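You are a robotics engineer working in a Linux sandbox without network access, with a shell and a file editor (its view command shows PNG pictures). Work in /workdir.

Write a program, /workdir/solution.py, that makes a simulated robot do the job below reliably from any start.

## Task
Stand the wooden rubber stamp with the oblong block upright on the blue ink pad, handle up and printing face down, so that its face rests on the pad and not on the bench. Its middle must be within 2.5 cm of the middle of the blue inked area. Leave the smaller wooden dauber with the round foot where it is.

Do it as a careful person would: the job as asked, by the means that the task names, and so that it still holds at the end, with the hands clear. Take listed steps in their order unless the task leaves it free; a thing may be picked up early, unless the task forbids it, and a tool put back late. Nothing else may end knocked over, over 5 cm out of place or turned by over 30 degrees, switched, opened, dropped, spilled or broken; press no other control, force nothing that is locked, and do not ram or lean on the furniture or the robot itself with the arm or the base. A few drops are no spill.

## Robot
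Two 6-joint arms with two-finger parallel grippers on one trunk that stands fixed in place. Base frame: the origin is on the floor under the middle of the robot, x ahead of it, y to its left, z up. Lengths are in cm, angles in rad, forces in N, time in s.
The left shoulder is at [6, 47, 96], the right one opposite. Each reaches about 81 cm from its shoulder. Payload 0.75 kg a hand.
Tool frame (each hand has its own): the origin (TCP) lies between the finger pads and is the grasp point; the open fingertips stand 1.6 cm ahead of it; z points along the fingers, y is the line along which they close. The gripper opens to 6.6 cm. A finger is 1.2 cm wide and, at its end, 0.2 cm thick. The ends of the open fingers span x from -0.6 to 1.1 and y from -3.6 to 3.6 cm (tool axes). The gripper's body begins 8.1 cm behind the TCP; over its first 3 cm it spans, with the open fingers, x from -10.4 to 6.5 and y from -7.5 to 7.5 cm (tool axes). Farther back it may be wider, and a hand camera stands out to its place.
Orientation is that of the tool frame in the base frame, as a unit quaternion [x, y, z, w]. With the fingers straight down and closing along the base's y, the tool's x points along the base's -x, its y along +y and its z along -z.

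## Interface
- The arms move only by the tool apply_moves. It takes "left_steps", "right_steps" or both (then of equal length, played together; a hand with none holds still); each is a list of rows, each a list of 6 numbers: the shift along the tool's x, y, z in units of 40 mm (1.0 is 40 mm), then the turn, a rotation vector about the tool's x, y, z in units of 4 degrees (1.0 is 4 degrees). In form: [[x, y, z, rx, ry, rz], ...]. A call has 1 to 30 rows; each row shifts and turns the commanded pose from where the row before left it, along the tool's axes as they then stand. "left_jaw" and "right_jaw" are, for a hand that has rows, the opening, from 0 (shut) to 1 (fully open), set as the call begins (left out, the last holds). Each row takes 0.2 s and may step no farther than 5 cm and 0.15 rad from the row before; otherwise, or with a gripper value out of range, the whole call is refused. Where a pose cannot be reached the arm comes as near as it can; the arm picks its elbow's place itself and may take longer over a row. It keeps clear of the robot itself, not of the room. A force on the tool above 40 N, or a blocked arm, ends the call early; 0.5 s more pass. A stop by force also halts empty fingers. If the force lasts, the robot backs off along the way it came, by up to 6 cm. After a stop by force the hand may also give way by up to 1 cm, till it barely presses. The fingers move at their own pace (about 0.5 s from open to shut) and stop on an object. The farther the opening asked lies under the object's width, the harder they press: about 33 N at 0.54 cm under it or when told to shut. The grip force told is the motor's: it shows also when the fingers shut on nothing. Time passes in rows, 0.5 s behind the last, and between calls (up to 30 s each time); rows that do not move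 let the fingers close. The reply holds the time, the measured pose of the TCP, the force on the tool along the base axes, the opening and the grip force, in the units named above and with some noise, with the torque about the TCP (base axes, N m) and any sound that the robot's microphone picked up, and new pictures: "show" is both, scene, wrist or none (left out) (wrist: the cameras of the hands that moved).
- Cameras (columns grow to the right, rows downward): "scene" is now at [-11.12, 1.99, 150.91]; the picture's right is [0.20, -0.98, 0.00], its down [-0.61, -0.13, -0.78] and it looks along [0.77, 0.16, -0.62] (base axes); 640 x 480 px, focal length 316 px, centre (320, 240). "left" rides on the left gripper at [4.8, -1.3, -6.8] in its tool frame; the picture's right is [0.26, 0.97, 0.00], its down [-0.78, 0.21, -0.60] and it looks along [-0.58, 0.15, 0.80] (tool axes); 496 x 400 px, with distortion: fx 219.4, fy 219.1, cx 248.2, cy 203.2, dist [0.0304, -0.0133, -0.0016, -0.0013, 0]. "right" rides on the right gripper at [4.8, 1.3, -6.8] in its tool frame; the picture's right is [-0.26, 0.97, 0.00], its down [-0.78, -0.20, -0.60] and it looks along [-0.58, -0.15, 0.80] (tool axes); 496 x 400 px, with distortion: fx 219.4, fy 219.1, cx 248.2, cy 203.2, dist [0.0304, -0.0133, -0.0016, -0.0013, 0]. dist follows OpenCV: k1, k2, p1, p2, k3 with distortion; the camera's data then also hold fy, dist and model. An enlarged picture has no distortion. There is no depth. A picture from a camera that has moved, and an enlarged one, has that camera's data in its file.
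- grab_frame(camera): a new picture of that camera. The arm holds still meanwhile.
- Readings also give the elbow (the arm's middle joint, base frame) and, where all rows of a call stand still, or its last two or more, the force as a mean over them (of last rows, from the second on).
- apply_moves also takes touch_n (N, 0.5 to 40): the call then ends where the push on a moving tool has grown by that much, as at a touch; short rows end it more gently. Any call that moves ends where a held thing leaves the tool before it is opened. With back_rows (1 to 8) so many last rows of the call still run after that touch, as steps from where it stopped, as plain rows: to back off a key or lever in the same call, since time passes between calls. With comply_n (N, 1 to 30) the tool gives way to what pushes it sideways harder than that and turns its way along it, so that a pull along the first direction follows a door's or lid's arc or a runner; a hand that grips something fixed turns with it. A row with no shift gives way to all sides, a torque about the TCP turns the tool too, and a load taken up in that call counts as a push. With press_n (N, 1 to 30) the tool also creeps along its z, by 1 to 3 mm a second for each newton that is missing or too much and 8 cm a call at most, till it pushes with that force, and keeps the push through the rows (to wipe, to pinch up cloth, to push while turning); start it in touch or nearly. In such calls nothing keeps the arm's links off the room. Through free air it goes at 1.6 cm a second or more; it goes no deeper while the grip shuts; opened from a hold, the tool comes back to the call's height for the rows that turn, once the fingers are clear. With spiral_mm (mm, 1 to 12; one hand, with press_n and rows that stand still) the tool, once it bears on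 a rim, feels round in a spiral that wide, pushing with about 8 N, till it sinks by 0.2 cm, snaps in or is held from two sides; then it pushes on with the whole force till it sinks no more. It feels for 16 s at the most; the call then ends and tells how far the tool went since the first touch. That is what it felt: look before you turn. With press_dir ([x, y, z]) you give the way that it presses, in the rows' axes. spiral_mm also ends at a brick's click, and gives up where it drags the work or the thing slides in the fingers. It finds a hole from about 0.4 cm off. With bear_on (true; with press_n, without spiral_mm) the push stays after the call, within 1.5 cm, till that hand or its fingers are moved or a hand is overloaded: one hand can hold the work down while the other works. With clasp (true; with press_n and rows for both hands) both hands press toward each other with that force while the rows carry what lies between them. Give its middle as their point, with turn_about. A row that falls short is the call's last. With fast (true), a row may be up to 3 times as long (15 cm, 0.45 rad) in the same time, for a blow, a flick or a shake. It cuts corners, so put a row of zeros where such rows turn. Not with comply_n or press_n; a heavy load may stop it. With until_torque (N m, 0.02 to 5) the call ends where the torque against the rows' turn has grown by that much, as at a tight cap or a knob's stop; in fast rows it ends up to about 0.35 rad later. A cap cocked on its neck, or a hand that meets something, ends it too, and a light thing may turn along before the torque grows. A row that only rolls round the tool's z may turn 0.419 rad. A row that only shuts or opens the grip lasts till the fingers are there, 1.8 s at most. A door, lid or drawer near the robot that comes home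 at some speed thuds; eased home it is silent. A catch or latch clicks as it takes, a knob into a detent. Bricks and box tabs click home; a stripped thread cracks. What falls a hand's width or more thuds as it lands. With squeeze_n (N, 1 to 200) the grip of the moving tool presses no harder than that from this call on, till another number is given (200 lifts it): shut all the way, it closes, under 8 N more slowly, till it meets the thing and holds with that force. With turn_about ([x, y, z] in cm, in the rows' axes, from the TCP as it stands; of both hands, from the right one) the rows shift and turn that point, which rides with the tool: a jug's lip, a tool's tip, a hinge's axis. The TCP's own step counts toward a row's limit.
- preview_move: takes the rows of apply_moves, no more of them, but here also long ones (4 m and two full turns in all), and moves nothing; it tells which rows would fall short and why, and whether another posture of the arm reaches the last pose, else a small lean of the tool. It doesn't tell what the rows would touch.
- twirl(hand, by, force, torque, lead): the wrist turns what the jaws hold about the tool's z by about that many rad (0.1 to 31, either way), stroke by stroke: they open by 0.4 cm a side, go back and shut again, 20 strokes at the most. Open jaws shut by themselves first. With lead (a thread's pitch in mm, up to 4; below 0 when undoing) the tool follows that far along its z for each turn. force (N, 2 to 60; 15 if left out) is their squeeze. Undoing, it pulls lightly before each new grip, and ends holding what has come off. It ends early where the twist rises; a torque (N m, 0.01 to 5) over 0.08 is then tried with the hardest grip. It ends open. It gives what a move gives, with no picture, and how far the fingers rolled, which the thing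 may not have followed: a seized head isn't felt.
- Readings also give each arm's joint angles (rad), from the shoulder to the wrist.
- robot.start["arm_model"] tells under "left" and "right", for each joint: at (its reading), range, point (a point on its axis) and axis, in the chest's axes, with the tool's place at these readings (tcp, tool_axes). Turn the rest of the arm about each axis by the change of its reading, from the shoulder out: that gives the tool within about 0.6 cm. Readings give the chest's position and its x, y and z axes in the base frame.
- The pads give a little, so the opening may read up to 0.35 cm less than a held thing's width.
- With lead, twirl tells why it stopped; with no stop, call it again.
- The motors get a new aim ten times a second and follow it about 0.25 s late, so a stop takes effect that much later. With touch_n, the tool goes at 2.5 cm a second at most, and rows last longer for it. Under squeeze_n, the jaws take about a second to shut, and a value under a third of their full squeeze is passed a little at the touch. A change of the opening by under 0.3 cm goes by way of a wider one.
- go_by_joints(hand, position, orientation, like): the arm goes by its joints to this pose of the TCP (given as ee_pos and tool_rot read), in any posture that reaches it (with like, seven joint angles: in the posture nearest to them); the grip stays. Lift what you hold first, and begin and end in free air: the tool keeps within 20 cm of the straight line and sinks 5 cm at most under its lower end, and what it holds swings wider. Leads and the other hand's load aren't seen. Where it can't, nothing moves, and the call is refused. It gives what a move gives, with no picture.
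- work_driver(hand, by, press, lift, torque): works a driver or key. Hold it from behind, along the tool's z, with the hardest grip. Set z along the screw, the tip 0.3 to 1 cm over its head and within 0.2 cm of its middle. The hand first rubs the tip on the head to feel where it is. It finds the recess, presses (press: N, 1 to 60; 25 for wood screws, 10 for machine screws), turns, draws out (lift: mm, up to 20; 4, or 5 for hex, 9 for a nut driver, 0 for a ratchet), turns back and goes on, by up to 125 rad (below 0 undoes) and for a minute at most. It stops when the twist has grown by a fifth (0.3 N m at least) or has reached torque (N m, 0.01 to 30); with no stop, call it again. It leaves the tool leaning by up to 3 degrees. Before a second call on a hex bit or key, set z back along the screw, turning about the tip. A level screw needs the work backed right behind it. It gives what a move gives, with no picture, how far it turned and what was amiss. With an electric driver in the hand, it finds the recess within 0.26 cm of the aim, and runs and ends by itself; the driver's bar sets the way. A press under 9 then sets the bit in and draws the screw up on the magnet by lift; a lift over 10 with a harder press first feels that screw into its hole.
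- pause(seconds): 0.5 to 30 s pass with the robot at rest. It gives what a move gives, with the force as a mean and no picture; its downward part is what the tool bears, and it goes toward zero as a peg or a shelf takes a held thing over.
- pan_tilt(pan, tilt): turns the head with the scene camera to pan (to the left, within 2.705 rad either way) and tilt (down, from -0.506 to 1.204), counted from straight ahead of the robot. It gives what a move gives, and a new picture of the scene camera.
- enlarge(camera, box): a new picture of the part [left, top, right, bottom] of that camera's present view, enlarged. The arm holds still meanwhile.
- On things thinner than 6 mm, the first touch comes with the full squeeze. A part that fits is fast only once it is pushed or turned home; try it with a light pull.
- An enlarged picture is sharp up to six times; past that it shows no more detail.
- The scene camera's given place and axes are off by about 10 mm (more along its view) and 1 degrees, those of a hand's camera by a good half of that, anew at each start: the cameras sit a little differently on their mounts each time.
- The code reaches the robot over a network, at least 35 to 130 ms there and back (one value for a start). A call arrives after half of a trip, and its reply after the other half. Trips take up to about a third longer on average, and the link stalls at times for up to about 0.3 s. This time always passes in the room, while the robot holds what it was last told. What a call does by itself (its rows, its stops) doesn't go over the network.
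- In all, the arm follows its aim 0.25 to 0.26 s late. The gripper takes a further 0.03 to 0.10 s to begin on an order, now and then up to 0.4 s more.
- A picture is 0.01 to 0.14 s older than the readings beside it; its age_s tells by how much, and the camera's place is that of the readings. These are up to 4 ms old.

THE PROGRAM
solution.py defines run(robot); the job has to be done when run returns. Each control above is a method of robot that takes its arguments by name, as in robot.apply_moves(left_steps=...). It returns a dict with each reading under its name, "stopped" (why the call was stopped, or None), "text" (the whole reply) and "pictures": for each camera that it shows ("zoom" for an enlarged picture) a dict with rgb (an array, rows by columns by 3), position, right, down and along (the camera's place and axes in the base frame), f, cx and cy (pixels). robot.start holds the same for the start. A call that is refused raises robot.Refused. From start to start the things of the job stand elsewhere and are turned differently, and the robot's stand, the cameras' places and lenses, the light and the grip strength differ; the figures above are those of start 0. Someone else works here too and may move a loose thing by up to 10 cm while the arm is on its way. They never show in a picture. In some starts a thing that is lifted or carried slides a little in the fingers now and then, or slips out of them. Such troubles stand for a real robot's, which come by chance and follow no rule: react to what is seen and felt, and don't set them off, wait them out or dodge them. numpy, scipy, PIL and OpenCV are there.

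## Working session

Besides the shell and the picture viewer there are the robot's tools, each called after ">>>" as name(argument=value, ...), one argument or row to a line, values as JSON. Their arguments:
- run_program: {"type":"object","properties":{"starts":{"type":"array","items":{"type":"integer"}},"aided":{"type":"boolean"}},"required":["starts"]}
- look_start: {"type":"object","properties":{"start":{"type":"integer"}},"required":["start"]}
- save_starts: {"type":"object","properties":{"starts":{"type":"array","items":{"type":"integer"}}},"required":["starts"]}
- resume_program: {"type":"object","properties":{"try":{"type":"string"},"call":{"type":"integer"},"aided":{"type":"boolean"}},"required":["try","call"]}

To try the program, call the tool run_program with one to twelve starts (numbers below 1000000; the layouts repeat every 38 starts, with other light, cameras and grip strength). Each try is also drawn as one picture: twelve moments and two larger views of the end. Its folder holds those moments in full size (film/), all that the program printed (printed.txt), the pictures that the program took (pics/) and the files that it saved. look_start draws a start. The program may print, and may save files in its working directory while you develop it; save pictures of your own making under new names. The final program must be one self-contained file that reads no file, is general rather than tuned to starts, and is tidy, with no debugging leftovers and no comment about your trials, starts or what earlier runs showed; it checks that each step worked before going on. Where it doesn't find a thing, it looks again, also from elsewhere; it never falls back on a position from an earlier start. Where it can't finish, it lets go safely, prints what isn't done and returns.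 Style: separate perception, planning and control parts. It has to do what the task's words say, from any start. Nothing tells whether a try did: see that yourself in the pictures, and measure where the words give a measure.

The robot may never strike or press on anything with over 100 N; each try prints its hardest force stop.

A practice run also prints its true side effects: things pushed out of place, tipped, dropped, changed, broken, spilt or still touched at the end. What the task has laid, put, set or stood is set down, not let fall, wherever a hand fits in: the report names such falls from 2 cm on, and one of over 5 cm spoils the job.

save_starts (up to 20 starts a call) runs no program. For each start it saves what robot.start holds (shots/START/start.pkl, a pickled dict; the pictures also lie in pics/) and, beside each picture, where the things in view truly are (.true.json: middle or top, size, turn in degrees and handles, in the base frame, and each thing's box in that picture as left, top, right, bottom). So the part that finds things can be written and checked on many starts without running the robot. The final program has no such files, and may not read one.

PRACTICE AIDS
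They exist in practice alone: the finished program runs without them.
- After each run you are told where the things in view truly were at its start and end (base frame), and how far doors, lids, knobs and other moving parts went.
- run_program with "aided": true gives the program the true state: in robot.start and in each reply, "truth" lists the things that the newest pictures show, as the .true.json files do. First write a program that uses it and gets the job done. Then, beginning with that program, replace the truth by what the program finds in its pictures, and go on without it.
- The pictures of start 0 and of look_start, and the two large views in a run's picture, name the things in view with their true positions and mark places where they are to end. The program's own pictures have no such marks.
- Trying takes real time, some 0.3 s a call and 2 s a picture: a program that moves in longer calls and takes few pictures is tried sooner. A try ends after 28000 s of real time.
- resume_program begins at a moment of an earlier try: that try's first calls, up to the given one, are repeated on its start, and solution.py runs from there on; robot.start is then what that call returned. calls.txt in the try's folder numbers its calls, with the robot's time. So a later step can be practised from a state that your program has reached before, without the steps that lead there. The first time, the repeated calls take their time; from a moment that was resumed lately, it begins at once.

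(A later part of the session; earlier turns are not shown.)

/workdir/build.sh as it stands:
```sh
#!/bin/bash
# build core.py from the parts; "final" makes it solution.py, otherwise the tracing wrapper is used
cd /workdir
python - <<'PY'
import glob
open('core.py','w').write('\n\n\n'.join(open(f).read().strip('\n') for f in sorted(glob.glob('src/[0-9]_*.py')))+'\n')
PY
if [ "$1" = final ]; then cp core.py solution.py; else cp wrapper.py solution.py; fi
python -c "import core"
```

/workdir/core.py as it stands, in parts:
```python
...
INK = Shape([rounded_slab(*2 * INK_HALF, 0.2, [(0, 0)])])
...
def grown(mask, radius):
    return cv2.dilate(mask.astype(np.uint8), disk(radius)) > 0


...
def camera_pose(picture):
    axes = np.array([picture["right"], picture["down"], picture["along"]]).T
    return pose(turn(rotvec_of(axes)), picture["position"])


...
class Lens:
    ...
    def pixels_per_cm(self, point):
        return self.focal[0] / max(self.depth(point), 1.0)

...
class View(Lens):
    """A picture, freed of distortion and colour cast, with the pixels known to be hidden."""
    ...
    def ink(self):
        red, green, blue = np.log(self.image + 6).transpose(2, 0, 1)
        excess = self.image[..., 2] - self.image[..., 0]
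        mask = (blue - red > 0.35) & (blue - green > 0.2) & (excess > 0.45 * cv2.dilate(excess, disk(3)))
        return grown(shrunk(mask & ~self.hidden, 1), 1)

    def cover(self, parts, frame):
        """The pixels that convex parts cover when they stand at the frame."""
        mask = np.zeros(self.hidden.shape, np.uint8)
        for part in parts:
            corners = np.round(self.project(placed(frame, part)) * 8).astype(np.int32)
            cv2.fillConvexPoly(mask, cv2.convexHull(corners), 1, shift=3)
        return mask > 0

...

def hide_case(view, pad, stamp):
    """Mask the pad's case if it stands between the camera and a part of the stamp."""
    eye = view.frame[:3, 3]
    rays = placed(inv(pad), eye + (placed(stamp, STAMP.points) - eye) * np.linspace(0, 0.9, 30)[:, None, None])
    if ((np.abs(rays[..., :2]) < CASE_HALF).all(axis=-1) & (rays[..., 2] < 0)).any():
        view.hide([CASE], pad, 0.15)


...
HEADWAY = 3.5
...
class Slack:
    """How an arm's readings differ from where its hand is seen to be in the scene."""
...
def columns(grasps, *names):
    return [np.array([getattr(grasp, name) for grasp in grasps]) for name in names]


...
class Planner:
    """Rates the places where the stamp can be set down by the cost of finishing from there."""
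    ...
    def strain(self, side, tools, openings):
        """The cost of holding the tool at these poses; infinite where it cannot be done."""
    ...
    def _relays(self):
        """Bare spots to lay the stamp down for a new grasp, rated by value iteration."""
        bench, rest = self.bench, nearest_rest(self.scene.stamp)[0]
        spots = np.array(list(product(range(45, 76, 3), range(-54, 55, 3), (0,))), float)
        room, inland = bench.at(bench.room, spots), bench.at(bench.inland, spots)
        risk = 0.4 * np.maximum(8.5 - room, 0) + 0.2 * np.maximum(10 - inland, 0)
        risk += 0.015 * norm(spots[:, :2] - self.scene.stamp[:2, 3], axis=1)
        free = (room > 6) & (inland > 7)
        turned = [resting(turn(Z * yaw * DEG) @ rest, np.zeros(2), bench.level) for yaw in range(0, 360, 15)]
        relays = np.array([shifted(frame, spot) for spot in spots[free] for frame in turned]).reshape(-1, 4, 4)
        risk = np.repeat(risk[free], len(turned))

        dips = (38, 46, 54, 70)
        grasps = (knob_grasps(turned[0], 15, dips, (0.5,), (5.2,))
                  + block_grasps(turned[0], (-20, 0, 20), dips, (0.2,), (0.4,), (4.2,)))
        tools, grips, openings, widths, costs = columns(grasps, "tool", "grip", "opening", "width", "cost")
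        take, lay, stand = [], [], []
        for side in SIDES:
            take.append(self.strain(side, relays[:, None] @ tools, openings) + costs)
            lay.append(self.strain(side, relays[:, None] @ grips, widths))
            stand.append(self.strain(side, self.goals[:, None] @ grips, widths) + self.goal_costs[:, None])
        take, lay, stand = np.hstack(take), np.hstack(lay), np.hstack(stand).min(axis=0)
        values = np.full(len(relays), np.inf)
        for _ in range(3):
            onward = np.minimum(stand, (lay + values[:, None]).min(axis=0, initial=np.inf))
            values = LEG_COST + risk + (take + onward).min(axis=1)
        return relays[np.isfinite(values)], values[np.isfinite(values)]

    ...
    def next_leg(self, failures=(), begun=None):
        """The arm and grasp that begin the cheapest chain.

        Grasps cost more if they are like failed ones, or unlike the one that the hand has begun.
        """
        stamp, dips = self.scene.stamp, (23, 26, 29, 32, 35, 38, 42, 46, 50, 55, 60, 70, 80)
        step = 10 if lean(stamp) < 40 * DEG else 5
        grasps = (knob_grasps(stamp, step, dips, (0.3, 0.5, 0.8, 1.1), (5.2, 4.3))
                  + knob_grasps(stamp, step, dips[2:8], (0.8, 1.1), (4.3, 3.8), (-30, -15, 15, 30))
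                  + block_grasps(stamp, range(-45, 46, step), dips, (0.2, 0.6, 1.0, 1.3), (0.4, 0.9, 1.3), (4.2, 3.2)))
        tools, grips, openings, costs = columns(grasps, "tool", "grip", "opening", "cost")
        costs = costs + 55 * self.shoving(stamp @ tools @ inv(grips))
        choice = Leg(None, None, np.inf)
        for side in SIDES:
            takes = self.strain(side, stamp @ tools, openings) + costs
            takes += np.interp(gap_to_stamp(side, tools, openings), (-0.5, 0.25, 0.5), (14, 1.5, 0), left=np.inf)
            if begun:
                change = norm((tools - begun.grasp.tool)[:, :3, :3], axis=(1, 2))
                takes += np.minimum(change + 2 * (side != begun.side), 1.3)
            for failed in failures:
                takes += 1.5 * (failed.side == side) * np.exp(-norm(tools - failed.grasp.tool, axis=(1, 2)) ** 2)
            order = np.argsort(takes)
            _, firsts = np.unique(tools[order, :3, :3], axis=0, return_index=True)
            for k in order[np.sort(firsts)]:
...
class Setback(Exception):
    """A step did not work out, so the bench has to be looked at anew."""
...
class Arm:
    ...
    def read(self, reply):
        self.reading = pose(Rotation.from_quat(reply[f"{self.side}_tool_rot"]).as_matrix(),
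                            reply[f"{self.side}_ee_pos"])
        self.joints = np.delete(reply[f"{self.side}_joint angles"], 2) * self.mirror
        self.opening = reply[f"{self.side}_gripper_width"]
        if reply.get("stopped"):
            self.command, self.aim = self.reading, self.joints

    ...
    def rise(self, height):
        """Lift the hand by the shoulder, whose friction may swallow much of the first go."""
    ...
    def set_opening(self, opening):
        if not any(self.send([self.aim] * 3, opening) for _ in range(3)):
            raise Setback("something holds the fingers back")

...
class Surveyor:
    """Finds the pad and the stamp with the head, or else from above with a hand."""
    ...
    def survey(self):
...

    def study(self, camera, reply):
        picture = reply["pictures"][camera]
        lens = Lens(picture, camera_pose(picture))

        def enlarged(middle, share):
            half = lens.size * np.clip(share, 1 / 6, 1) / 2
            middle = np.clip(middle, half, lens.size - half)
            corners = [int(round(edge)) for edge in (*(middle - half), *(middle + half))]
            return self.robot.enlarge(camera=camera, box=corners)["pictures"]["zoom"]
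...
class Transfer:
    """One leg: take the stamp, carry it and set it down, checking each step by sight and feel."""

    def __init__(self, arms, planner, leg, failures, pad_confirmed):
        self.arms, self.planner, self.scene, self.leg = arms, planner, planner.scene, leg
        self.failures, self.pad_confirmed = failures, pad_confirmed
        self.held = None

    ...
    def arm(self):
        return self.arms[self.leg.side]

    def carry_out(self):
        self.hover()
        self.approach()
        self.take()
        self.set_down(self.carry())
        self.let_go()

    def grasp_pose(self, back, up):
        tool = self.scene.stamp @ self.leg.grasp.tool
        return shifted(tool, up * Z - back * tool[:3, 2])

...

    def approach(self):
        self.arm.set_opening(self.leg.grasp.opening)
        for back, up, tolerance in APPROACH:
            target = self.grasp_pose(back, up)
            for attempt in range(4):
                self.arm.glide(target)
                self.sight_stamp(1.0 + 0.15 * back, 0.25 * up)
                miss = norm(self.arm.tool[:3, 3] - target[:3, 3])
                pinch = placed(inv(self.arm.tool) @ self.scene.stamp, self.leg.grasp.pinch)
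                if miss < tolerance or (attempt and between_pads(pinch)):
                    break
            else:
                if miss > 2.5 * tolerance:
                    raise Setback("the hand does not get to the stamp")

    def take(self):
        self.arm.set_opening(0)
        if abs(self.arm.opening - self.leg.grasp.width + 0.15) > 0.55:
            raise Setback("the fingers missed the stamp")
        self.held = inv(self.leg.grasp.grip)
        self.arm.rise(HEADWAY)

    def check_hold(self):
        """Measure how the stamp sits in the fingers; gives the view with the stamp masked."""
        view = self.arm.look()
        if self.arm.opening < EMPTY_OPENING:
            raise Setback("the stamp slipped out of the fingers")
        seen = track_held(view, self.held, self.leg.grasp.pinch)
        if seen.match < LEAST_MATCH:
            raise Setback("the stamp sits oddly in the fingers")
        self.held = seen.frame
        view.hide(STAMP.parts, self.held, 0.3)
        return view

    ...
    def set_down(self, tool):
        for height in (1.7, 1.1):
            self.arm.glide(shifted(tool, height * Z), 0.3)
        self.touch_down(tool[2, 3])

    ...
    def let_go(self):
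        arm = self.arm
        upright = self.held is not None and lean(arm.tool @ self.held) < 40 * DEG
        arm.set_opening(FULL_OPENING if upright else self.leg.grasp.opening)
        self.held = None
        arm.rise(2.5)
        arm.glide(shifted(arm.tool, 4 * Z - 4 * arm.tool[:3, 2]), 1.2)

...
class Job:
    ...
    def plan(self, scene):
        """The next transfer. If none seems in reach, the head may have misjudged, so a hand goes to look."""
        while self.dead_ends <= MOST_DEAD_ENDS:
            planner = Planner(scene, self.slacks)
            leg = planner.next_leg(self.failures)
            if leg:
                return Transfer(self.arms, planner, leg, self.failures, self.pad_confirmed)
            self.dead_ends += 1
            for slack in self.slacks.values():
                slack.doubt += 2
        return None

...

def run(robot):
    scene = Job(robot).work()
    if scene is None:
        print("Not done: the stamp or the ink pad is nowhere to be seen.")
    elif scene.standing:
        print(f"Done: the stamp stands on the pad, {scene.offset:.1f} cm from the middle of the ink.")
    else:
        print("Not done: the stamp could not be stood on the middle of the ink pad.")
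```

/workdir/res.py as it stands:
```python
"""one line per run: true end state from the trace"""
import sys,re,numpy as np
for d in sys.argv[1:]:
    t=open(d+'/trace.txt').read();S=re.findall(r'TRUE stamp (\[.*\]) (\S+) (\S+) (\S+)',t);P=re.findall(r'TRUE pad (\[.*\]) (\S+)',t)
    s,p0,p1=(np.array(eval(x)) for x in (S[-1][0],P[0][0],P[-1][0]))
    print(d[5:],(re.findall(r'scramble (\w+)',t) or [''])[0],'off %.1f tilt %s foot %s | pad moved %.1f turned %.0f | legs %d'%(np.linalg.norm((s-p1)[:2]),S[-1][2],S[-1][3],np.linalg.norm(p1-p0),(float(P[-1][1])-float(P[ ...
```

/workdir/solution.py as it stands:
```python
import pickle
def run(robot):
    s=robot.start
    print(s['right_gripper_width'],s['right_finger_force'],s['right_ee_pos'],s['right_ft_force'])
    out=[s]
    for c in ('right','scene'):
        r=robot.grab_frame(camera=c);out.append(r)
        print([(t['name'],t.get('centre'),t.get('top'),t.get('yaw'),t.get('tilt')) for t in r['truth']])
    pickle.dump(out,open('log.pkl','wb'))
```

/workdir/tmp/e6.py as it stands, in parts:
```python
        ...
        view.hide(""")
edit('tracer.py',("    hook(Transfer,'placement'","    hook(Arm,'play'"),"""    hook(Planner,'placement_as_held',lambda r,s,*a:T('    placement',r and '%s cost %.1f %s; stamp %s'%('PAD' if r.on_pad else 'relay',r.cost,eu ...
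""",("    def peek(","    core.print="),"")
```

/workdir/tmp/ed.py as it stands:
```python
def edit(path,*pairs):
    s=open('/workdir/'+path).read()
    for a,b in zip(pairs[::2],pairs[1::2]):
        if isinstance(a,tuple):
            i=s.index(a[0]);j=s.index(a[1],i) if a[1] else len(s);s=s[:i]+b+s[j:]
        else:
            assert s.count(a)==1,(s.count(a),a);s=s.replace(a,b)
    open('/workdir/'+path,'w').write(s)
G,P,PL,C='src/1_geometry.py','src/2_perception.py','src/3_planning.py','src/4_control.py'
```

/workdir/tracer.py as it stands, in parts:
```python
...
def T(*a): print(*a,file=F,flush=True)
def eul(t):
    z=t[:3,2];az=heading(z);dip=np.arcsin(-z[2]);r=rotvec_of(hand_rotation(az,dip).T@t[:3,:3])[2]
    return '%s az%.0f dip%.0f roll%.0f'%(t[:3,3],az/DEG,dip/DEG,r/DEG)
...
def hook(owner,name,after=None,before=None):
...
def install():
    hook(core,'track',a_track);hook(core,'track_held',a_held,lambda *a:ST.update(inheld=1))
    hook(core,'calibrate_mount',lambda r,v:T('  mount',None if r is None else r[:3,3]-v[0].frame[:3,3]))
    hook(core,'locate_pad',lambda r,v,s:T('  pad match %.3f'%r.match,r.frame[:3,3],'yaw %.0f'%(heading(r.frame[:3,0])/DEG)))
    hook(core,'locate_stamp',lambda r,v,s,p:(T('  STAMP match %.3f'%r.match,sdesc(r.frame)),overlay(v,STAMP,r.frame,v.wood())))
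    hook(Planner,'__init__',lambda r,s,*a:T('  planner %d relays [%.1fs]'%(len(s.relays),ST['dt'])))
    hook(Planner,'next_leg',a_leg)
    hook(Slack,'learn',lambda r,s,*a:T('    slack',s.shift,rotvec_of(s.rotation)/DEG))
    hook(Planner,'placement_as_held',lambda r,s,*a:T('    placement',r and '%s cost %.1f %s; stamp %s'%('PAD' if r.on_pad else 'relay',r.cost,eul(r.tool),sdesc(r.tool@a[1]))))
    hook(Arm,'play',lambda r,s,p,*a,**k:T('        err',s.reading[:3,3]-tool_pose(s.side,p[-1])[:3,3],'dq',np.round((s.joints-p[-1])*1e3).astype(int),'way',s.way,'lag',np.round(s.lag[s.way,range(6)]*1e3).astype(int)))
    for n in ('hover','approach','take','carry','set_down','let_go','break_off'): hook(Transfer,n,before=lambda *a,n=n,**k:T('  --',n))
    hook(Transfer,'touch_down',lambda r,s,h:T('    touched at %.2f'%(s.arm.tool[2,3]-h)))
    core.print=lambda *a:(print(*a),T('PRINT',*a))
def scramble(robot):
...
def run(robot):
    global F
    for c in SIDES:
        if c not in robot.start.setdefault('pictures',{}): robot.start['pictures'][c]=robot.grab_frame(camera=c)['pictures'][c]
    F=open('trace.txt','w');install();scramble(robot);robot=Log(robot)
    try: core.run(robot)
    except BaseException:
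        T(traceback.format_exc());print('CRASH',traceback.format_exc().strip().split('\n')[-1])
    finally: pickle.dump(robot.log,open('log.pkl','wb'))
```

```bash
cd /workdir && ls runs/035_start513/pics runs/036_start513/pics | grep png; python - <<'E'
import pickle,cv2,numpy as np
ims=[]
for r in ('035','036'):
    L=pickle.load(open(f'runs/{r}_start513/log.pkl','rb'))
    a=L[1]['pictures']['right']['rgb'];b=L[2]['pictures']['scene']['rgb'][190:290,265:389]
    ims.append(np.hstack([a,cv2.resize(b,(496,400),interpolation=cv2.INTER_CUBIC)]))
cv2.imwrite('tmp/lift.png',np.vstack(ims)[...,::-1])
E
python - <<'E'
import glob,re,numpy as np
seen={}
for f in sorted(glob.glob('/workdir/runs/0[123]*/trace.txt')):
    t=open(f).read();n=int(re.search(r'start(\d+)',f)[1])
    S=re.findall(r'TRUE stamp (\[.*\]) (\S+) (\S+) (\S+)',t);P=re.findall(r'TRUE pad (\[.*\]) (\S+)',t)
    if not S or not P or 'scramble' in t: continue
    s,p=np.array(eval(S[0][0])),np.array(eval(P[0][0]))
    if np.linalg.norm((s-p)[:2])<14:
        k=re.findall(r'LEG \w+ (\w+) cost (\S+)',t.split('-- take')[0])
        seen.setdefault(n%38,[]).append((n,round(float(np.linalg.norm((s-p)[:2])),1),k[-1] if k else None))
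for k in sorted(seen): print(k,seen[k][-3:])
E
```

```text
036_right.png
037_scene.png
039_right.png
040_scene.png
1 [(39, 1.2, ('knob', '3.6')), (229, 1.2, ('knob', '3.8')), (305, 1.3, ('knob', '5.3'))]
2 [(230, 10.9, ('knob', '4.7')), (268, 8.1, ('knob', '0.1')), (306, 8.1, ('knob', '0.1'))]
3 [(117, 13.5, ('knob', '3.4')), (231, 13.5, ('knob', '2.9')), (307, 13.5, ('knob', '4.0'))]
5 [(5, 7.4, ('knob', '1.2')), (233, 7.4, ('knob', '1.0')), (309, 7.4, ('knob', '1.3'))]
6 [(6, 13.7, ('knob', '1.9')), (234, 13.8, ('knob', '0.2')), (310, 13.7, ('knob', '0.1'))]
7 [(7, 10.9, ('knob', '4.2')), (7, 10.9, ('block', '4.2')), (235, 10.9, ('knob', '8.2'))]
9 [(9, 11.0, ('knob', '2.2')), (237, 11.0, ('knob', '1.7')), (237, 11.0, ('knob', '2.6'))]
13 [(13, 7.7, ('block', '5.1')), (13, 7.7, ('block', '5.1')), (203, 7.7, ('block', '5.1'))]
14 [(128, 2.5, ('knob', '6.7')), (128, 2.5, ('knob', '6.4')), (204, 2.4, ('knob', '5.9'))]
16 [(130, 11.0, ('knob', '6.3')), (130, 11.0, ('knob', '6.2')), (206, 11.0, ('knob', '5.3'))]
17 [(17, 9.8, ('block', '4.8')), (17, 9.8, ('block', '4.8')), (207, 9.8, ('knob', '6.6'))]
19 [(133, 6.5, ('block', '7.1')), (209, 6.5, ('block', '7.4')), (513, 6.5, ('block', '8.0'))]
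20 [(20, 12.0, ('knob', '0.2')), (210, 12.1, ('knob', '0.1'))]
21 [(135, 9.0, ('block', '9.9')), (173, 9.0, ('block', '9.5')), (211, 9.0, ('block', '10.2'))]
22 [(22, 10.1, ('knob', '2.0')), (212, 10.1, ('knob', '2.3'))]
25 [(25, 7.1, ('knob', '1.9')), (215, 7.1, ('knob', '2.8'))]
26 [(26, 5.6, ('knob', '3.3')), (216, 5.6, ('knob', '3.5'))]
27 [(65, 12.4, ('knob', '5.5')), (141, 12.4, ('knob', '5.6')), (217, 12.4, ('knob', '5.9'))]
28 [(28, 9.6, ('knob', '6.7')), (218, 9.6, ('block', '6.6'))]
29 [(29, 11.9, ('block', '5.2')), (219, 11.9, ('block', '5.2'))]
32 [(146, 8.8, ('knob', '5.8')), (146, 8.8, ('block', '10.1')), (222, 8.8, ('knob', '6.6'))]
33 [(33, 7.8, ('knob', '0.1')), (223, 7.8, ('knob', '0.1'))]
34 [(224, 6.2, ('knob', '0.3')), (300, 6.2, ('knob', '0.4'))]
36 [(36, 11.1, ('knob', '2.4')), (226, 11.1, ('knob', '1.7')), (302, 11.2, ('knob', '1.9'))]
```

View /workdir/tmp/lift.png

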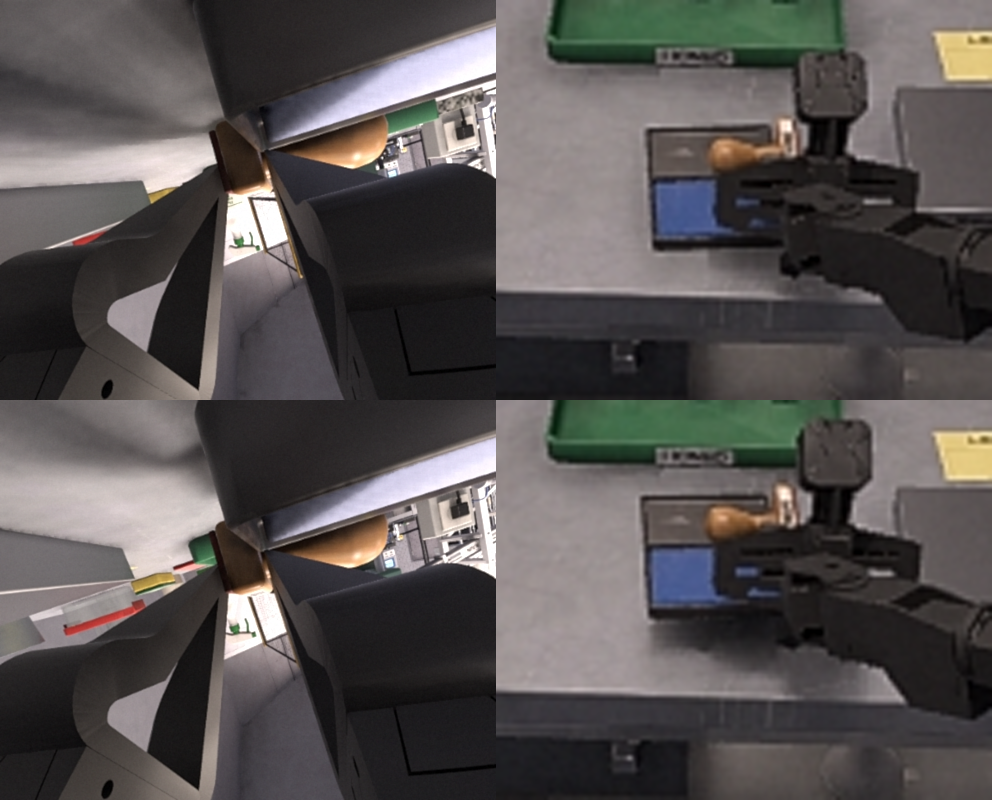

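```bash
cd /workdir && python - <<'E'
import sys; sys.path.insert(0,'tmp')
from ed import *
edit(P,'''def hide_case(view, pad, stamp):''','''def ink_above(view, pad):
    """How much ink (cm^2) shows over the pad's place, as it does when the pad is lifted."""
    scale = view.pixels_per_cm(pad[:3, 3])
    column = view.cover([np.vstack([INK.points, INK.points + 5 * Z])], pad)
    return (view.ink() & column & ~grown(view.cover(INK.parts, pad), 0.7 * scale)).sum() / scale ** 2


def hide_case(view, pad, stamp):''')
edit(PL,'''        tools, grips, openings, costs = columns(grasps, "tool", "grip", "opening", "cost")
        costs = costs + 55''','''        tools, grips, openings, widths, costs = columns(grasps, "tool", "grip", "opening", "width", "cost")
        costs = costs + 55''',
'''            takes = self.strain(side, stamp @ tools, openings) + costs
''','''            takes = costs + np.maximum(*(self.strain(side, stamp @ tools, gaps) for gaps in (openings, widths)))
''')
edit(C,'''    def study(self, camera, reply):''','''    def glance(self):
        picture = self.robot.grab_frame(camera="scene")["pictures"]["scene"]
        return View(picture, camera_pose(picture))

    def study(self, camera, reply):''',
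'''    def __init__(self, arms, planner, leg, failures, pad_confirmed):
        self.arms, self.planner, self.scene, self.leg = arms, planner, planner.scene, leg
        self.failures, self.pad_confirmed = failures, pad_confirmed
''','''    def __init__(self, arms, surveyor, planner, leg, failures, pad_confirmed):
        self.arms, self.surveyor, self.planner, self.scene = arms, surveyor, planner, planner.scene
        self.leg, self.failures, self.pad_confirmed = leg, failures, pad_confirmed
''',
'''        self.approach()
        self.take()''','''        self.take()''',
'''    def approach(self):''','''    def take(self):
        """Grip the stamp and lift it. A grip that catches the pad's rim as well is made anew, higher up."""
        for height in (0.0, 0.35, 0.6):
            self.approach(height)
            if self.grip() and self.lift():
                return
        raise Setback("the fingers catch more than the stamp")

    def approach(self, height):''',
'''self.grasp_pose(back, up)
            for attempt''','''self.grasp_pose(back, up + height)
            for attempt''',
('''    def take(self):
        self.arm.set_opening(0)''','''    def check_hold(self):'''),'''    def grip(self):
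        """Shut the fingers; False if they hold something wider than the stamp."""
        self.arm.set_opening(0)
        if self.arm.opening < self.leg.grasp.width - 0.7:
            raise Setback("the fingers missed the stamp")
        return self.arm.opening < self.leg.grasp.width + 0.08

    def lift(self):
        """Lift the stamp; False, with both put back, if the head sees the pad come along."""
        tool, before = self.arm.tool, ink_above(self.surveyor.glance(), self.scene.pad)
        self.held = inv(self.leg.grasp.grip)
        self.arm.rise(HEADWAY)
        if ink_above(self.surveyor.glance(), self.scene.pad) < before + 2:
            return True
        self.set_down(tool)
        self.let_go()
        return False

''',
'''Transfer(self.arms, planner,''','''Transfer(self.arms, self.surveyor, planner,''')
s=open('tracer.py').read()
s=s.replace("('hover','approach','take','carry'","('hover','approach','take','grip','lift','carry'")
s=s.replace("    core.print=lambda","    hook(core,'ink_above',lambda r,v,p:T('    INK above %.1f (all %.0f)'%(r,(v.ink()&grown(v.cover(INK.parts,p),12)).sum()/v.pixels_per_cm(p[:3,3])**2)))\n    core.print=lambda")
s=s.replace("def run(robot):","""def stress():
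    \"\"\"dev only: aim the first grasp too low, optionally without the width check\"\"\"
    import os
    if not os.path.exists('/workdir/stress.txt'): return
    low,blind=map(float,open('/workdir/stress.txt').read().split());T('PRINT stress',low,blind)
    approach,grip=Transfer.approach,Transfer.grip;first=[]
    def a(s,h):
        if not first or first[-1] is s: return approach(s,h-low)
        approach(s,h)
    def g(s):
        if not first: first.append(s)
        return grip(s) or bool(blind)
    Transfer.approach,Transfer.grip=a,g
def run(robot):""").replace("install();scramble","install();stress();scramble")
open('tracer.py','w').write(s)
E
./build.sh; cp tmp/solution_v1.py tmp/old_core.py
cat > tmp/cmp_plan.py <<'E'
import sys,pickle,glob,time,numpy as np
sys.path[:0]=['/workdir','/workdir/tmp']
import core,old_core,tracer
from multiprocessing import Pool
class Fake:
    def __init__(s,log): s.it=iter([r for n,k,r in log if n in('pan_tilt','enlarge')])
    def pan_tilt(s,**k): return next(s.it)
    enlarge=pan_tilt
def go(d):
    log=pickle.load(open(d+'/log.pkl','rb'));out=[]
    scene=core.Surveyor(Fake(log),{}).survey()
    for m in (old_core,core):
        p=m.Planner(scene,{s:m.Slack() for s in m.SIDES});t=time.process_time();l=p.next_leg();t=time.process_time()-t
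        out.append('none' if l is None else '%s %s %.1f(%.1f) o%.1f %s'%(l.side[0],'knob' if l.grasp.width>2 else 'block',l.cost,l.grasp.cost,l.grasp.opening,tracer.eul(scene.stamp@l.grasp.tool)))
    return d[5:],out,t
with Pool(4) as p:
    for d,o,t in p.imap(go,sorted(glob.glob('runs/02[4-7]_start2*'))+['runs/034_start513']):
        print(d,'%.1fs'%t,'same' if o[0]==o[1] else '\n   '+o[0]+'\n   '+o[1])
E
OMP_NUM_THREADS=1 OPENBLAS_NUM_THREADS=1 timeout 550 python tmp/cmp_plan.py
```

```text
024_start200 0.8s same
025_start201 0.8s same
025_start202 1.1s same
025_start203 0.7s same
025_start204 1.1s same
025_start205 0.9s same
025_start206 0.9s same
025_start207 1.0s 
   r block 4.8(0.2) o4.2 [ 54.49 -13.95  86.34] az1 dip42 roll0
   r block 4.8(0.2) o4.2 [ 54.52 -13.95  86.36] az1 dip46 roll0
025_start208 0.9s same
025_start209 1.0s same
025_start210 0.7s same
025_start211 0.7s same
025_start212 0.8s same
026_start213 1.0s same
026_start214 0.8s same
026_start215 0.7s same
026_start216 1.0s 
   l knob 2.2(0.1) o5.2 [57.3   2.12 88.17] az-83 dip46 roll-0
   l knob 2.5(0.1) o5.2 [57.32  2.03 88.01] az-88 dip38 roll0
026_start217 0.7s same
026_start218 0.9s same
026_start219 0.9s same
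026_start220 0.9s same
026_start221 1.1s same
026_start222 0.8s same
026_start223 0.7s same
026_start224 0.7s 
   l knob 0.3(0.2) o5.2 [57.87 13.43 87.73] az-85 dip50 roll0
   l knob 0.5(0.1) o5.2 [57.88 13.5  87.7 ] az-90 dip42 roll-0
027_start225 1.0s same
027_start226 0.7s same
027_start227 0.8s same
027_start228 0.6s same
027_start229 1.2s same
027_start230 0.7s same
027_start231 1.0s same
027_start232 1.0s same
027_start233 0.7s 
   l knob 0.6(0.6) o5.2 [57.34  5.88 89.36] az-71 dip46 roll-0
   l knob 0.6(0.4) o5.2 [57.3   6.05 89.49] az-76 dip42 roll-0
027_start234 0.7s same
027_start235 0.6s same
027_start236 0.9s same
034_start513 0.7s 
   r block 8.2(2.0) o4.2 [60.67 -3.87 86.52] az7 dip34 roll5
   l knob 8.4(4.0) o5.2 [63.42  1.87 85.77] az-41 dip42 roll-0
```

```bash
cd /workdir && echo "0.5 1" > stress.txt && cat solution.py
```

```text
import sys; sys.path.insert(0,'/workdir')
import tracer
def run(robot): tracer.run(robot)
```

>>> run_program(
  starts=[513,209,133,229,204,203,211,216,224,233,222,215],
  aided=true,
)

```text
start 513: the program ran to its end; ended at 369 s after 255 calls; force stops 0; side effects: none; picture: runs/037_start513/film.png
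truly, at the start (base frame, cm): rubber stamp middle [61.8, -1.7, 86.8], turned 4.0 degrees; ink pad top [56.3, 1.8, 86.4], turned -87.0 degrees; ink pad middle [59.9, 2.0, 85.8], turned -87.0 degrees
truly, at the end (base frame, cm): rubber stamp middle [58.5, 0.0, 90.3], turned -70.0 degrees; ink pad top [59.1, 0.5, 86.4], turned -81.0 degrees
truly, parts that move: vice jaw slides from 0 (shut) to 80 (open) mm: -0 at the start, -0 to -0 on the way, -0 at the end; vice screw bar turns from 0 (shut) to 200 (open) degrees: -0 at the start, -0 to -0 on the way, -0 at the end
Starting over: the hand does not get to the stamp.
Starting over: stopped in row 1 (right hand): the held thing left the tool; the commanded pose is now the measured one.
Starting over: the stamp is not where it was.
Done: the stamp stands on the pad, 0.7 cm from the middle of the ink.

start 209: the program ran to its end; ended at 265 s after 181 calls; force stops 0; side effects: none; picture: runs/037_start209/film.png
truly, at the start (base frame, cm): rubber stamp middle [61.8, -1.7, 86.8], turned 4.0 degrees; ink pad top [56.3, 1.8, 86.4], turned -87.0 degrees; ink pad middle [59.9, 2.0, 85.8], turned -87.0 degrees
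truly, at the end (base frame, cm): rubber stamp middle [57.3, 1.2, 90.3], turned -68.0 degrees; ink pad top [57.9, 1.7, 86.4], turned -83.0 degrees; surface plate middle [63.0, -22.3, 86.5], turned -90.0 degrees
truly, parts that move: vice jaw slides from 0 (shut) to 80 (open) mm: -0 at the start, -0 to -0 on the way, -0 at the end; vice screw bar turns from 0 (shut) to 200 (open) degrees: -0 at the start, -0 to -0 on the way, -0 at the end
Starting over: the stamp is not where it was.
Done: the stamp stands on the pad, 0.6 cm from the middle of the ink.

start 133: the program ran to its end; ended at 156 s after 113 calls; force stops 0; side effects: none; picture: runs/037_start133/film.png
truly, at the start (base frame, cm): rubber stamp middle [61.8, -1.6, 86.8], turned 4.0 degrees; ink pad top [56.3, 1.9, 86.4], turned -87.0 degrees; ink pad middle [59.9, 2.0, 85.8], turned -87.0 degrees; surface plate middle [63.0, -22.3, 86.5], turned -90.0 degrees
truly, at the end (base frame, cm): rubber stamp middle [55.6, 1.6, 90.3], turned -72.0 degrees; ink pad top [56.4, 2.0, 86.4], turned -87.0 degrees
truly, parts that move: vice jaw slides from 0 (shut) to 80 (open) mm: -0 at the start, -0 to -0 on the way, -0 at the end; vice screw bar turns from 0 (shut) to 200 (open) degrees: -0 at the start, -0 to -0 on the way, -0 at the end
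Done: the stamp stands on the pad, 0.7 cm from the middle of the ink.

start 229: the program ran to its end; ended at 114 s after 75 calls; force stops 0; side effects: none; picture: runs/037_start229/film.png
truly, at the start (base frame, cm): rubber stamp middle [58.6, -2.4, 88.0], turned 63.0 degrees; ink pad top [59.0, -3.5, 86.4], turned 95.0 degrees; ink pad middle [55.4, -3.8, 85.8], turned 95.0 degrees; surface plate middle [63.0, -22.2, 86.5], turned -90.0 degrees
truly, at the end (base frame, cm): rubber stamp middle [59.0, -4.7, 90.3], turned -109.0 degrees; ink pad top [59.1, -4.5, 86.4], turned 95.0 degrees; surface plate middle [63.0, -22.2, 86.5], turned -90.0 degrees
Done: the stamp stands on the pad, 0.3 cm from the middle of the ink.

start 204: the program ran to its end; ended at 160 s after 108 calls; force stops 0; side effects: none; picture: runs/037_start204/film.png
truly, at the start (base frame, cm): rubber stamp middle [56.6, -4.5, 87.6], turned -1.0 degrees; ink pad top [56.8, -2.1, 86.4], turned -12.0 degrees; surface plate middle [57.6, -26.0, 86.5], turned -90.0 degrees; ink pad middle [57.6, 1.5, 85.8], turned -12.0 degrees
truly, at the end (base frame, cm): rubber stamp middle [57.0, -2.3, 90.3], turned -25.0 degrees; ink pad top [56.9, -2.0, 86.4], turned -12.0 degrees; surface plate middle [57.6, -26.0, 86.5], turned -90.0 degrees
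truly, parts that move: vice jaw slides from 0 (shut) to 80 (open) mm: -0 at the start, -0 to -0 on the way, -0 at the end; vice screw bar turns from 0 (shut) to 200 (open) degrees: -0 at the start, -0 to -0 on the way, -0 at the end
Done: the stamp stands on the pad, 0.6 cm from the middle of the ink.

start 203: the program ran to its end; ended at 151 s after 104 calls; force stops 0; side effects: none; picture: runs/037_start203/film.png
truly, at the start (base frame, cm): rubber stamp middle [67.0, -5.0, 86.8], turned 1.0 degrees; ink pad top [59.8, -2.4, 86.4], turned -77.0 degrees
truly, at the end (base frame, cm): rubber stamp middle [58.4, -0.6, 90.3], turned -64.0 degrees; ink pad top [59.4, -0.3, 86.4], turned -75.0 degrees
truly, parts that move: vice jaw slides from 0 (shut) to 80 (open) mm: -0 at the start, -0 to -0 on the way, -0 at the end; vice screw bar turns from 0 (shut) to 200 (open) degrees: -0 at the start, -0 to -0 on the way, -0 at the end
Done: the stamp stands on the pad, 0.8 cm from the middle of the ink.

start 211: the program ran to its end; ended at 142 s after 105 calls; force stops 0; side effects: none; picture: runs/037_start211/film.png
truly, at the start (base frame, cm): rubber stamp middle [68.0, -4.4, 87.1], turned -5.0 degrees; ink pad top [59.0, -4.7, 86.4], turned -62.0 degrees; ink pad middle [62.2, -3.0, 85.8], turned -62.0 degrees; surface plate middle [65.8, -21.0, 86.5], turned -90.0 degrees
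truly, at the end (base frame, cm): rubber stamp middle [58.4, -3.5, 90.3], turned -147.0 degrees; ink pad top [58.8, -4.5, 86.4], turned -59.0 degrees
Starting over: no place is within reach with this hold.
Done: the stamp stands on the pad, 1.0 cm from the middle of the ink.

start 216: the program ran to its end; ended at 154 s after 111 calls; force stops 0; side effects: none; picture: runs/037_start216/film.png
truly, at the start (base frame, cm): rubber stamp middle [57.4, -0.9, 87.4], turned 12.0 degrees; ink pad top [53.0, 2.6, 86.4], turned -26.0 degrees; ink pad middle [54.6, 5.9, 85.8], turned -26.0 degrees; surface plate middle [58.5, -21.0, 86.5], turned -90.0 degrees
truly, at the end (base frame, cm): rubber stamp middle [52.5, 2.9, 90.3], turned 174.0 degrees; ink pad top [52.6, 2.6, 86.4], turned -27.0 degrees; surface plate middle [58.5, -21.0, 86.5], turned -90.0 degrees
truly, parts that move: pulse button slides from 0 (shut) to 4 (open) mm: -0 at the start, -0 to -0 on the way, -0 at the end; demagnetizer switch turns from 0 (shut) to 60 (open) degrees: 0 at the start, 0 to 0 on the way, 0 at the end
Done: the stamp stands on the pad, 0.4 cm from the middle of the ink.

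start 224: the program ran to its end; ended at 84 s after 56 calls; force stops 0; side effects: none; picture: runs/037_start224/film.png
truly, at the start (base frame, cm): rubber stamp middle [56.2, 11.2, 87.4], turned -5.0 degrees; ink pad top [59.4, 16.5, 86.4], turned 30.0 degrees; surface plate middle [57.8, -6.0, 86.5], turned -90.0 degrees; ink pad middle [57.6, 19.6, 85.8], turned 30.0 degrees
truly, at the end (base frame, cm): rubber stamp middle [59.2, 16.5, 90.3], turned -137.0 degrees; ink pad top [59.3, 16.6, 86.4], turned 29.0 degrees
Done: the stamp stands on the pad, 0.3 cm from the middle of the ink.

start 233: the program ran to its end; ended at 83 s after 56 calls; force stops 0; side effects: none; picture: runs/037_start233/film.png
truly, at the start (base frame, cm): rubber stamp middle [57.9, 3.6, 87.5], turned 0.0 degrees; ink pad top [59.5, 10.8, 86.4], turned 90.0 degrees; surface plate middle [59.0, -16.0, 86.5], turned -90.0 degrees; ink pad middle [55.9, 10.8, 85.8], turned 90.0 degrees
truly, at the end (base frame, cm): rubber stamp middle [59.0, 10.8, 90.3], turned -103.0 degrees; ink pad top [59.0, 10.6, 86.4], turned 86.0 degrees
Done: the stamp stands on the pad, 0.4 cm from the middle of the ink.

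start 222: the program ran to its end; ended at 92 s after 64 calls; force stops 0; side effects: none; picture: runs/037_start222/film.png
truly, at the start (base frame, cm): rubber stamp middle [59.1, -2.1, 86.6], turned -15.0 degrees; ink pad top [56.4, 6.3, 86.4], turned 8.0 degrees; ink pad middle [55.9, 9.8, 85.8], turned 8.0 degrees; surface plate middle [59.9, -16.0, 86.5], turned -90.0 degrees
truly, at the end (base frame, cm): rubber stamp middle [57.1, 6.9, 90.3], turned -154.0 degrees; ink pad top [56.4, 6.3, 86.4], turned 8.0 degrees
Done: the stamp stands on the pad, 1.3 cm from the middle of the ink.

start 215: the program ran to its end; ended at 214 s after 166 calls; force stops 2, the hardest at 40 N; side effects: none; picture: runs/037_start215/film.png
truly, at the start (base frame, cm): rubber stamp middle [56.2, -7.6, 87.2], turned 58.0 degrees; ink pad top [55.2, -0.6, 86.4], turned 166.0 degrees; ink pad middle [54.4, -4.1, 85.8], turned 166.0 degrees; surface plate middle [58.9, -26.0, 86.5], turned -90.0 degrees
truly, at the end (base frame, cm): rubber stamp middle [58.0, -4.0, 90.3], turned -26.0 degrees; ink pad top [57.8, -3.9, 86.4], turned 168.0 degrees; surface plate middle [58.9, -26.0, 86.5], turned -90.0 degrees
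truly, parts that move: vice jaw slides from 0 (shut) to 80 (open) mm: -0 at the start, -0 to -0 on the way, -0 at the end; vice screw bar turns from 0 (shut) to 200 (open) degrees: -0 at the start, -0 to -0 on the way, -0 at the end
Starting over: the hand does not get to the stamp.
Done: the stamp stands on the pad, 0.5 cm from the middle of the ink.
```

```bash
cd /workdir && python res.py runs/037_*; for d in runs/037_*; do echo "== $d"; awk '/-- grip/{g=1} /-- carry|-- approach|-- break_off|-- set_down/{if(g)print "   ",$0; g=0} g&&/INK|TRUE pad|rows4|-- grip/{print}' $d/trace.txt | cut -c1-110 | sed 's/p\[.*\] F\[.*\]//' | tr -s ' ' | tr '\n' ';' | sed 's/-- grip/\n/g'; echo; done
```

```text
037_start133  off 0.9 tilt 0 foot 86.4 | pad moved 0.1 turned 0 | legs 2 []
037_start203  off 1.0 tilt 0 foot 86.4 | pad moved 2.1 turned 2 | legs 2 []
037_start204  off 0.3 tilt 0 foot 86.4 | pad moved 0.1 turned 0 | legs 2 []
037_start209  off 0.8 tilt 0 foot 86.4 | pad moved 1.6 turned 4 | legs 3 ['the stamp is not where it ']
037_start211  off 1.1 tilt 0 foot 86.4 | pad moved 0.3 turned 3 | legs 2 ['no place is within reach w']
037_start215  off 0.2 tilt 0 foot 86.4 | pad moved 4.2 turned 2 | legs 3 ['the hand does not get to t']
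037_start216  off 0.3 tilt 0 foot 86.4 | pad moved 0.4 turned -1 | legs 2 []
037_start222  off 0.9 tilt 0 foot 86.4 | pad moved 0.0 turned 0 | legs 1 []
037_start224  off 0.1 tilt 0 foot 86.4 | pad moved 0.1 turned -1 | legs 1 []
037_start229  off 0.2 tilt 0 foot 86.4 | pad moved 1.0 turned 0 | legs 1 []
037_start233  off 0.2 tilt 0 foot 86.4 | pad moved 0.5 turned -4 | legs 1 []
037_start513  off 0.8 tilt 0 foot 86.4 | pad moved 3.1 turned 6 | legs 6 ['the hand does not get to t', 'stopped in row 1 (right ha', 'the stamp is not where it ']
== runs/037_start133
 
; #36 t46.3 r rows4 w1.59/29 ; TRUE pad [56.4, 2.0, 86.4] -87.0; INK above 0.0 (all 30); #39 t49.4 r rows4 w1.59/28 ; INK above 0.0 (all 37); -- carry; 
; #74 t102.8 r rows4 w2.74/29 ; INK above 0.0 (all 44); #77 t106.0 r rows4 w2.74/29 ; INK above 0.0 (all 45); -- carry;
== runs/037_start203
 
; #33 t44.1 r rows4 w1.58/32 ; TRUE pad [59.4, -0.3, 86.4] -75.0; INK above 0.0 (all 40); INK above 0.0 (all 44); -- carry; 
; #70 t100.4 r rows4 w2.78/32 ; INK above 0.0 (all 43); INK above 0.0 (all 44); -- carry;
== runs/037_start204
 
; #33 t56.0 r rows4 w1.58/34 ; INK above 0.0 (all 16); TRUE pad [56.9, -2.0, 86.4] -12.0; #36 t59.2 r rows4 w1.58/33 ; INK above 0.0 (all 24); -- carry; 
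; #79 t119.9 r rows4 w2.77/33 ; INK above 0.0 (all 45); INK above 0.0 (all 45); -- carry;
== runs/037_start209
 
; #40 t58.2 r rows4 w1.90/20 ; TRUE pad [58.2, 1.0, 86.4] -82.0; INK above 2.9 (all 21); TRUE pad [58.6, 1.0, 89.5] -82.0; INK above 16.0 (all 22); -- set_down; 
; #67 t92.4 r rows4 w1.63/20 ; TRUE pad [58.1, 1.0, 86.4] -84.0; INK above 3.3 (all 30); TRUE pad [58.1, 1.1, 86.4] -83.0; INK above 5.5 (all 40); -- set_down; 
; #93 t124.8 r rows4 w1.61/20 ; INK above 3.8 (all 37); INK above 5.7 (all 42); -- carry; 
; #144 t208.6 r rows4 w2.84/20 ; INK above 0.0 (all 44); #147 t212.0 r rows4 w2.84/20 ; INK above 0.0 (all 44); -- carry;
== runs/037_start211
 
; #31 t39.8 r rows4 w1.60/33 ; TRUE pad [58.8, -4.5, 86.4] -59.0; INK above 0.0 (all 42); INK above 0.0 (all 43); -- carry; 
; #73 t97.2 l rows4 w2.72/33 ; INK above 0.0 (all 44); INK above 0.0 (all 43); -- carry;
== runs/037_start215
 
; #73 t96.1 r rows4 w1.58/33 ['stops so far: 2, the hardest at 40 N; INK above 0.0 (all 43); INK above 0.0 (all 43); -- carry; 
; #130 t165.0 r rows4 w2.73/33 ['stops so far: 2, the hardest at 40 N'; INK above 0.0 (all 43); INK above 0.0 (all 44); -- carry;
== runs/037_start216
 
; #33 t46.1 l rows4 w2.83/33 ; TRUE pad [52.6, 2.6, 86.4] -27.0; INK above 0.0 (all 39); TRUE pad [52.5, 2.6, 86.4] -27.0; INK above 0.0 (all 47); -- carry; 
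; #80 t110.0 l rows4 w2.70/33 ; INK above 0.0 (all 46); INK above 0.0 (all 46); -- carry;
== runs/037_start222
 
; #29 t42.0 l rows4 w3.00/33 ; INK above 0.0 (all 24); INK above 0.0 (all 39); -- carry;
== runs/037_start224
 
; #27 t39.4 l rows4 w2.83/28 ; TRUE pad [59.3, 16.6, 86.4] 29.0; INK above 0.0 (all 8); INK above 0.0 (all 27); -- carry;
== runs/037_start229
 
; #40 t63.8 l rows4 w2.85/27 ; TRUE pad [59.1, -4.5, 86.4] 95.0; INK above 0.0 (all 8); INK above 0.0 (all 31); -- carry;
== runs/037_start233
 
; #27 t40.7 l rows4 w2.71/33 ; TRUE pad [59.0, 10.6, 86.4] 86.0; INK above 0.0 (all 12); INK above 0.0 (all 41); -- carry;
== runs/037_start513
 
; #66 t94.9 r rows4 w1.86/29 ; TRUE pad [59.1, 0.4, 86.6] -83.0; INK above 1.6 (all 26); TRUE pad [59.5, 0.2, 87.8] -83.0; TRUE pad [59.6, 0.3, 89.6] -82.0; INK above 18.1 (all 29); -- set_down; 
; #96 t131.7 r rows4 w1.60/29 ; INK above 1.3 (all 34); TRUE pad [59.1, 0.5, 86.4] -81.0; INK above 3.4 (all 42); -- set_down; 
; #124 t170.7 r rows4 w1.60/29 ; INK above 0.0 (all 40); INK above 0.0 (all 43); -- carry; 
; #179 t259.5 r rows4 w2.78/29 ; INK above 0.0 (all 43); #182 t262.8 r rows4 w2.86/28 ; INK above 0.0 (all 43); -- carry; 
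; #224 t323.2 r rows4 w2.78/29 ; INK above 0.0 (all 43); INK above 0.0 (all 43); -- carry;
```

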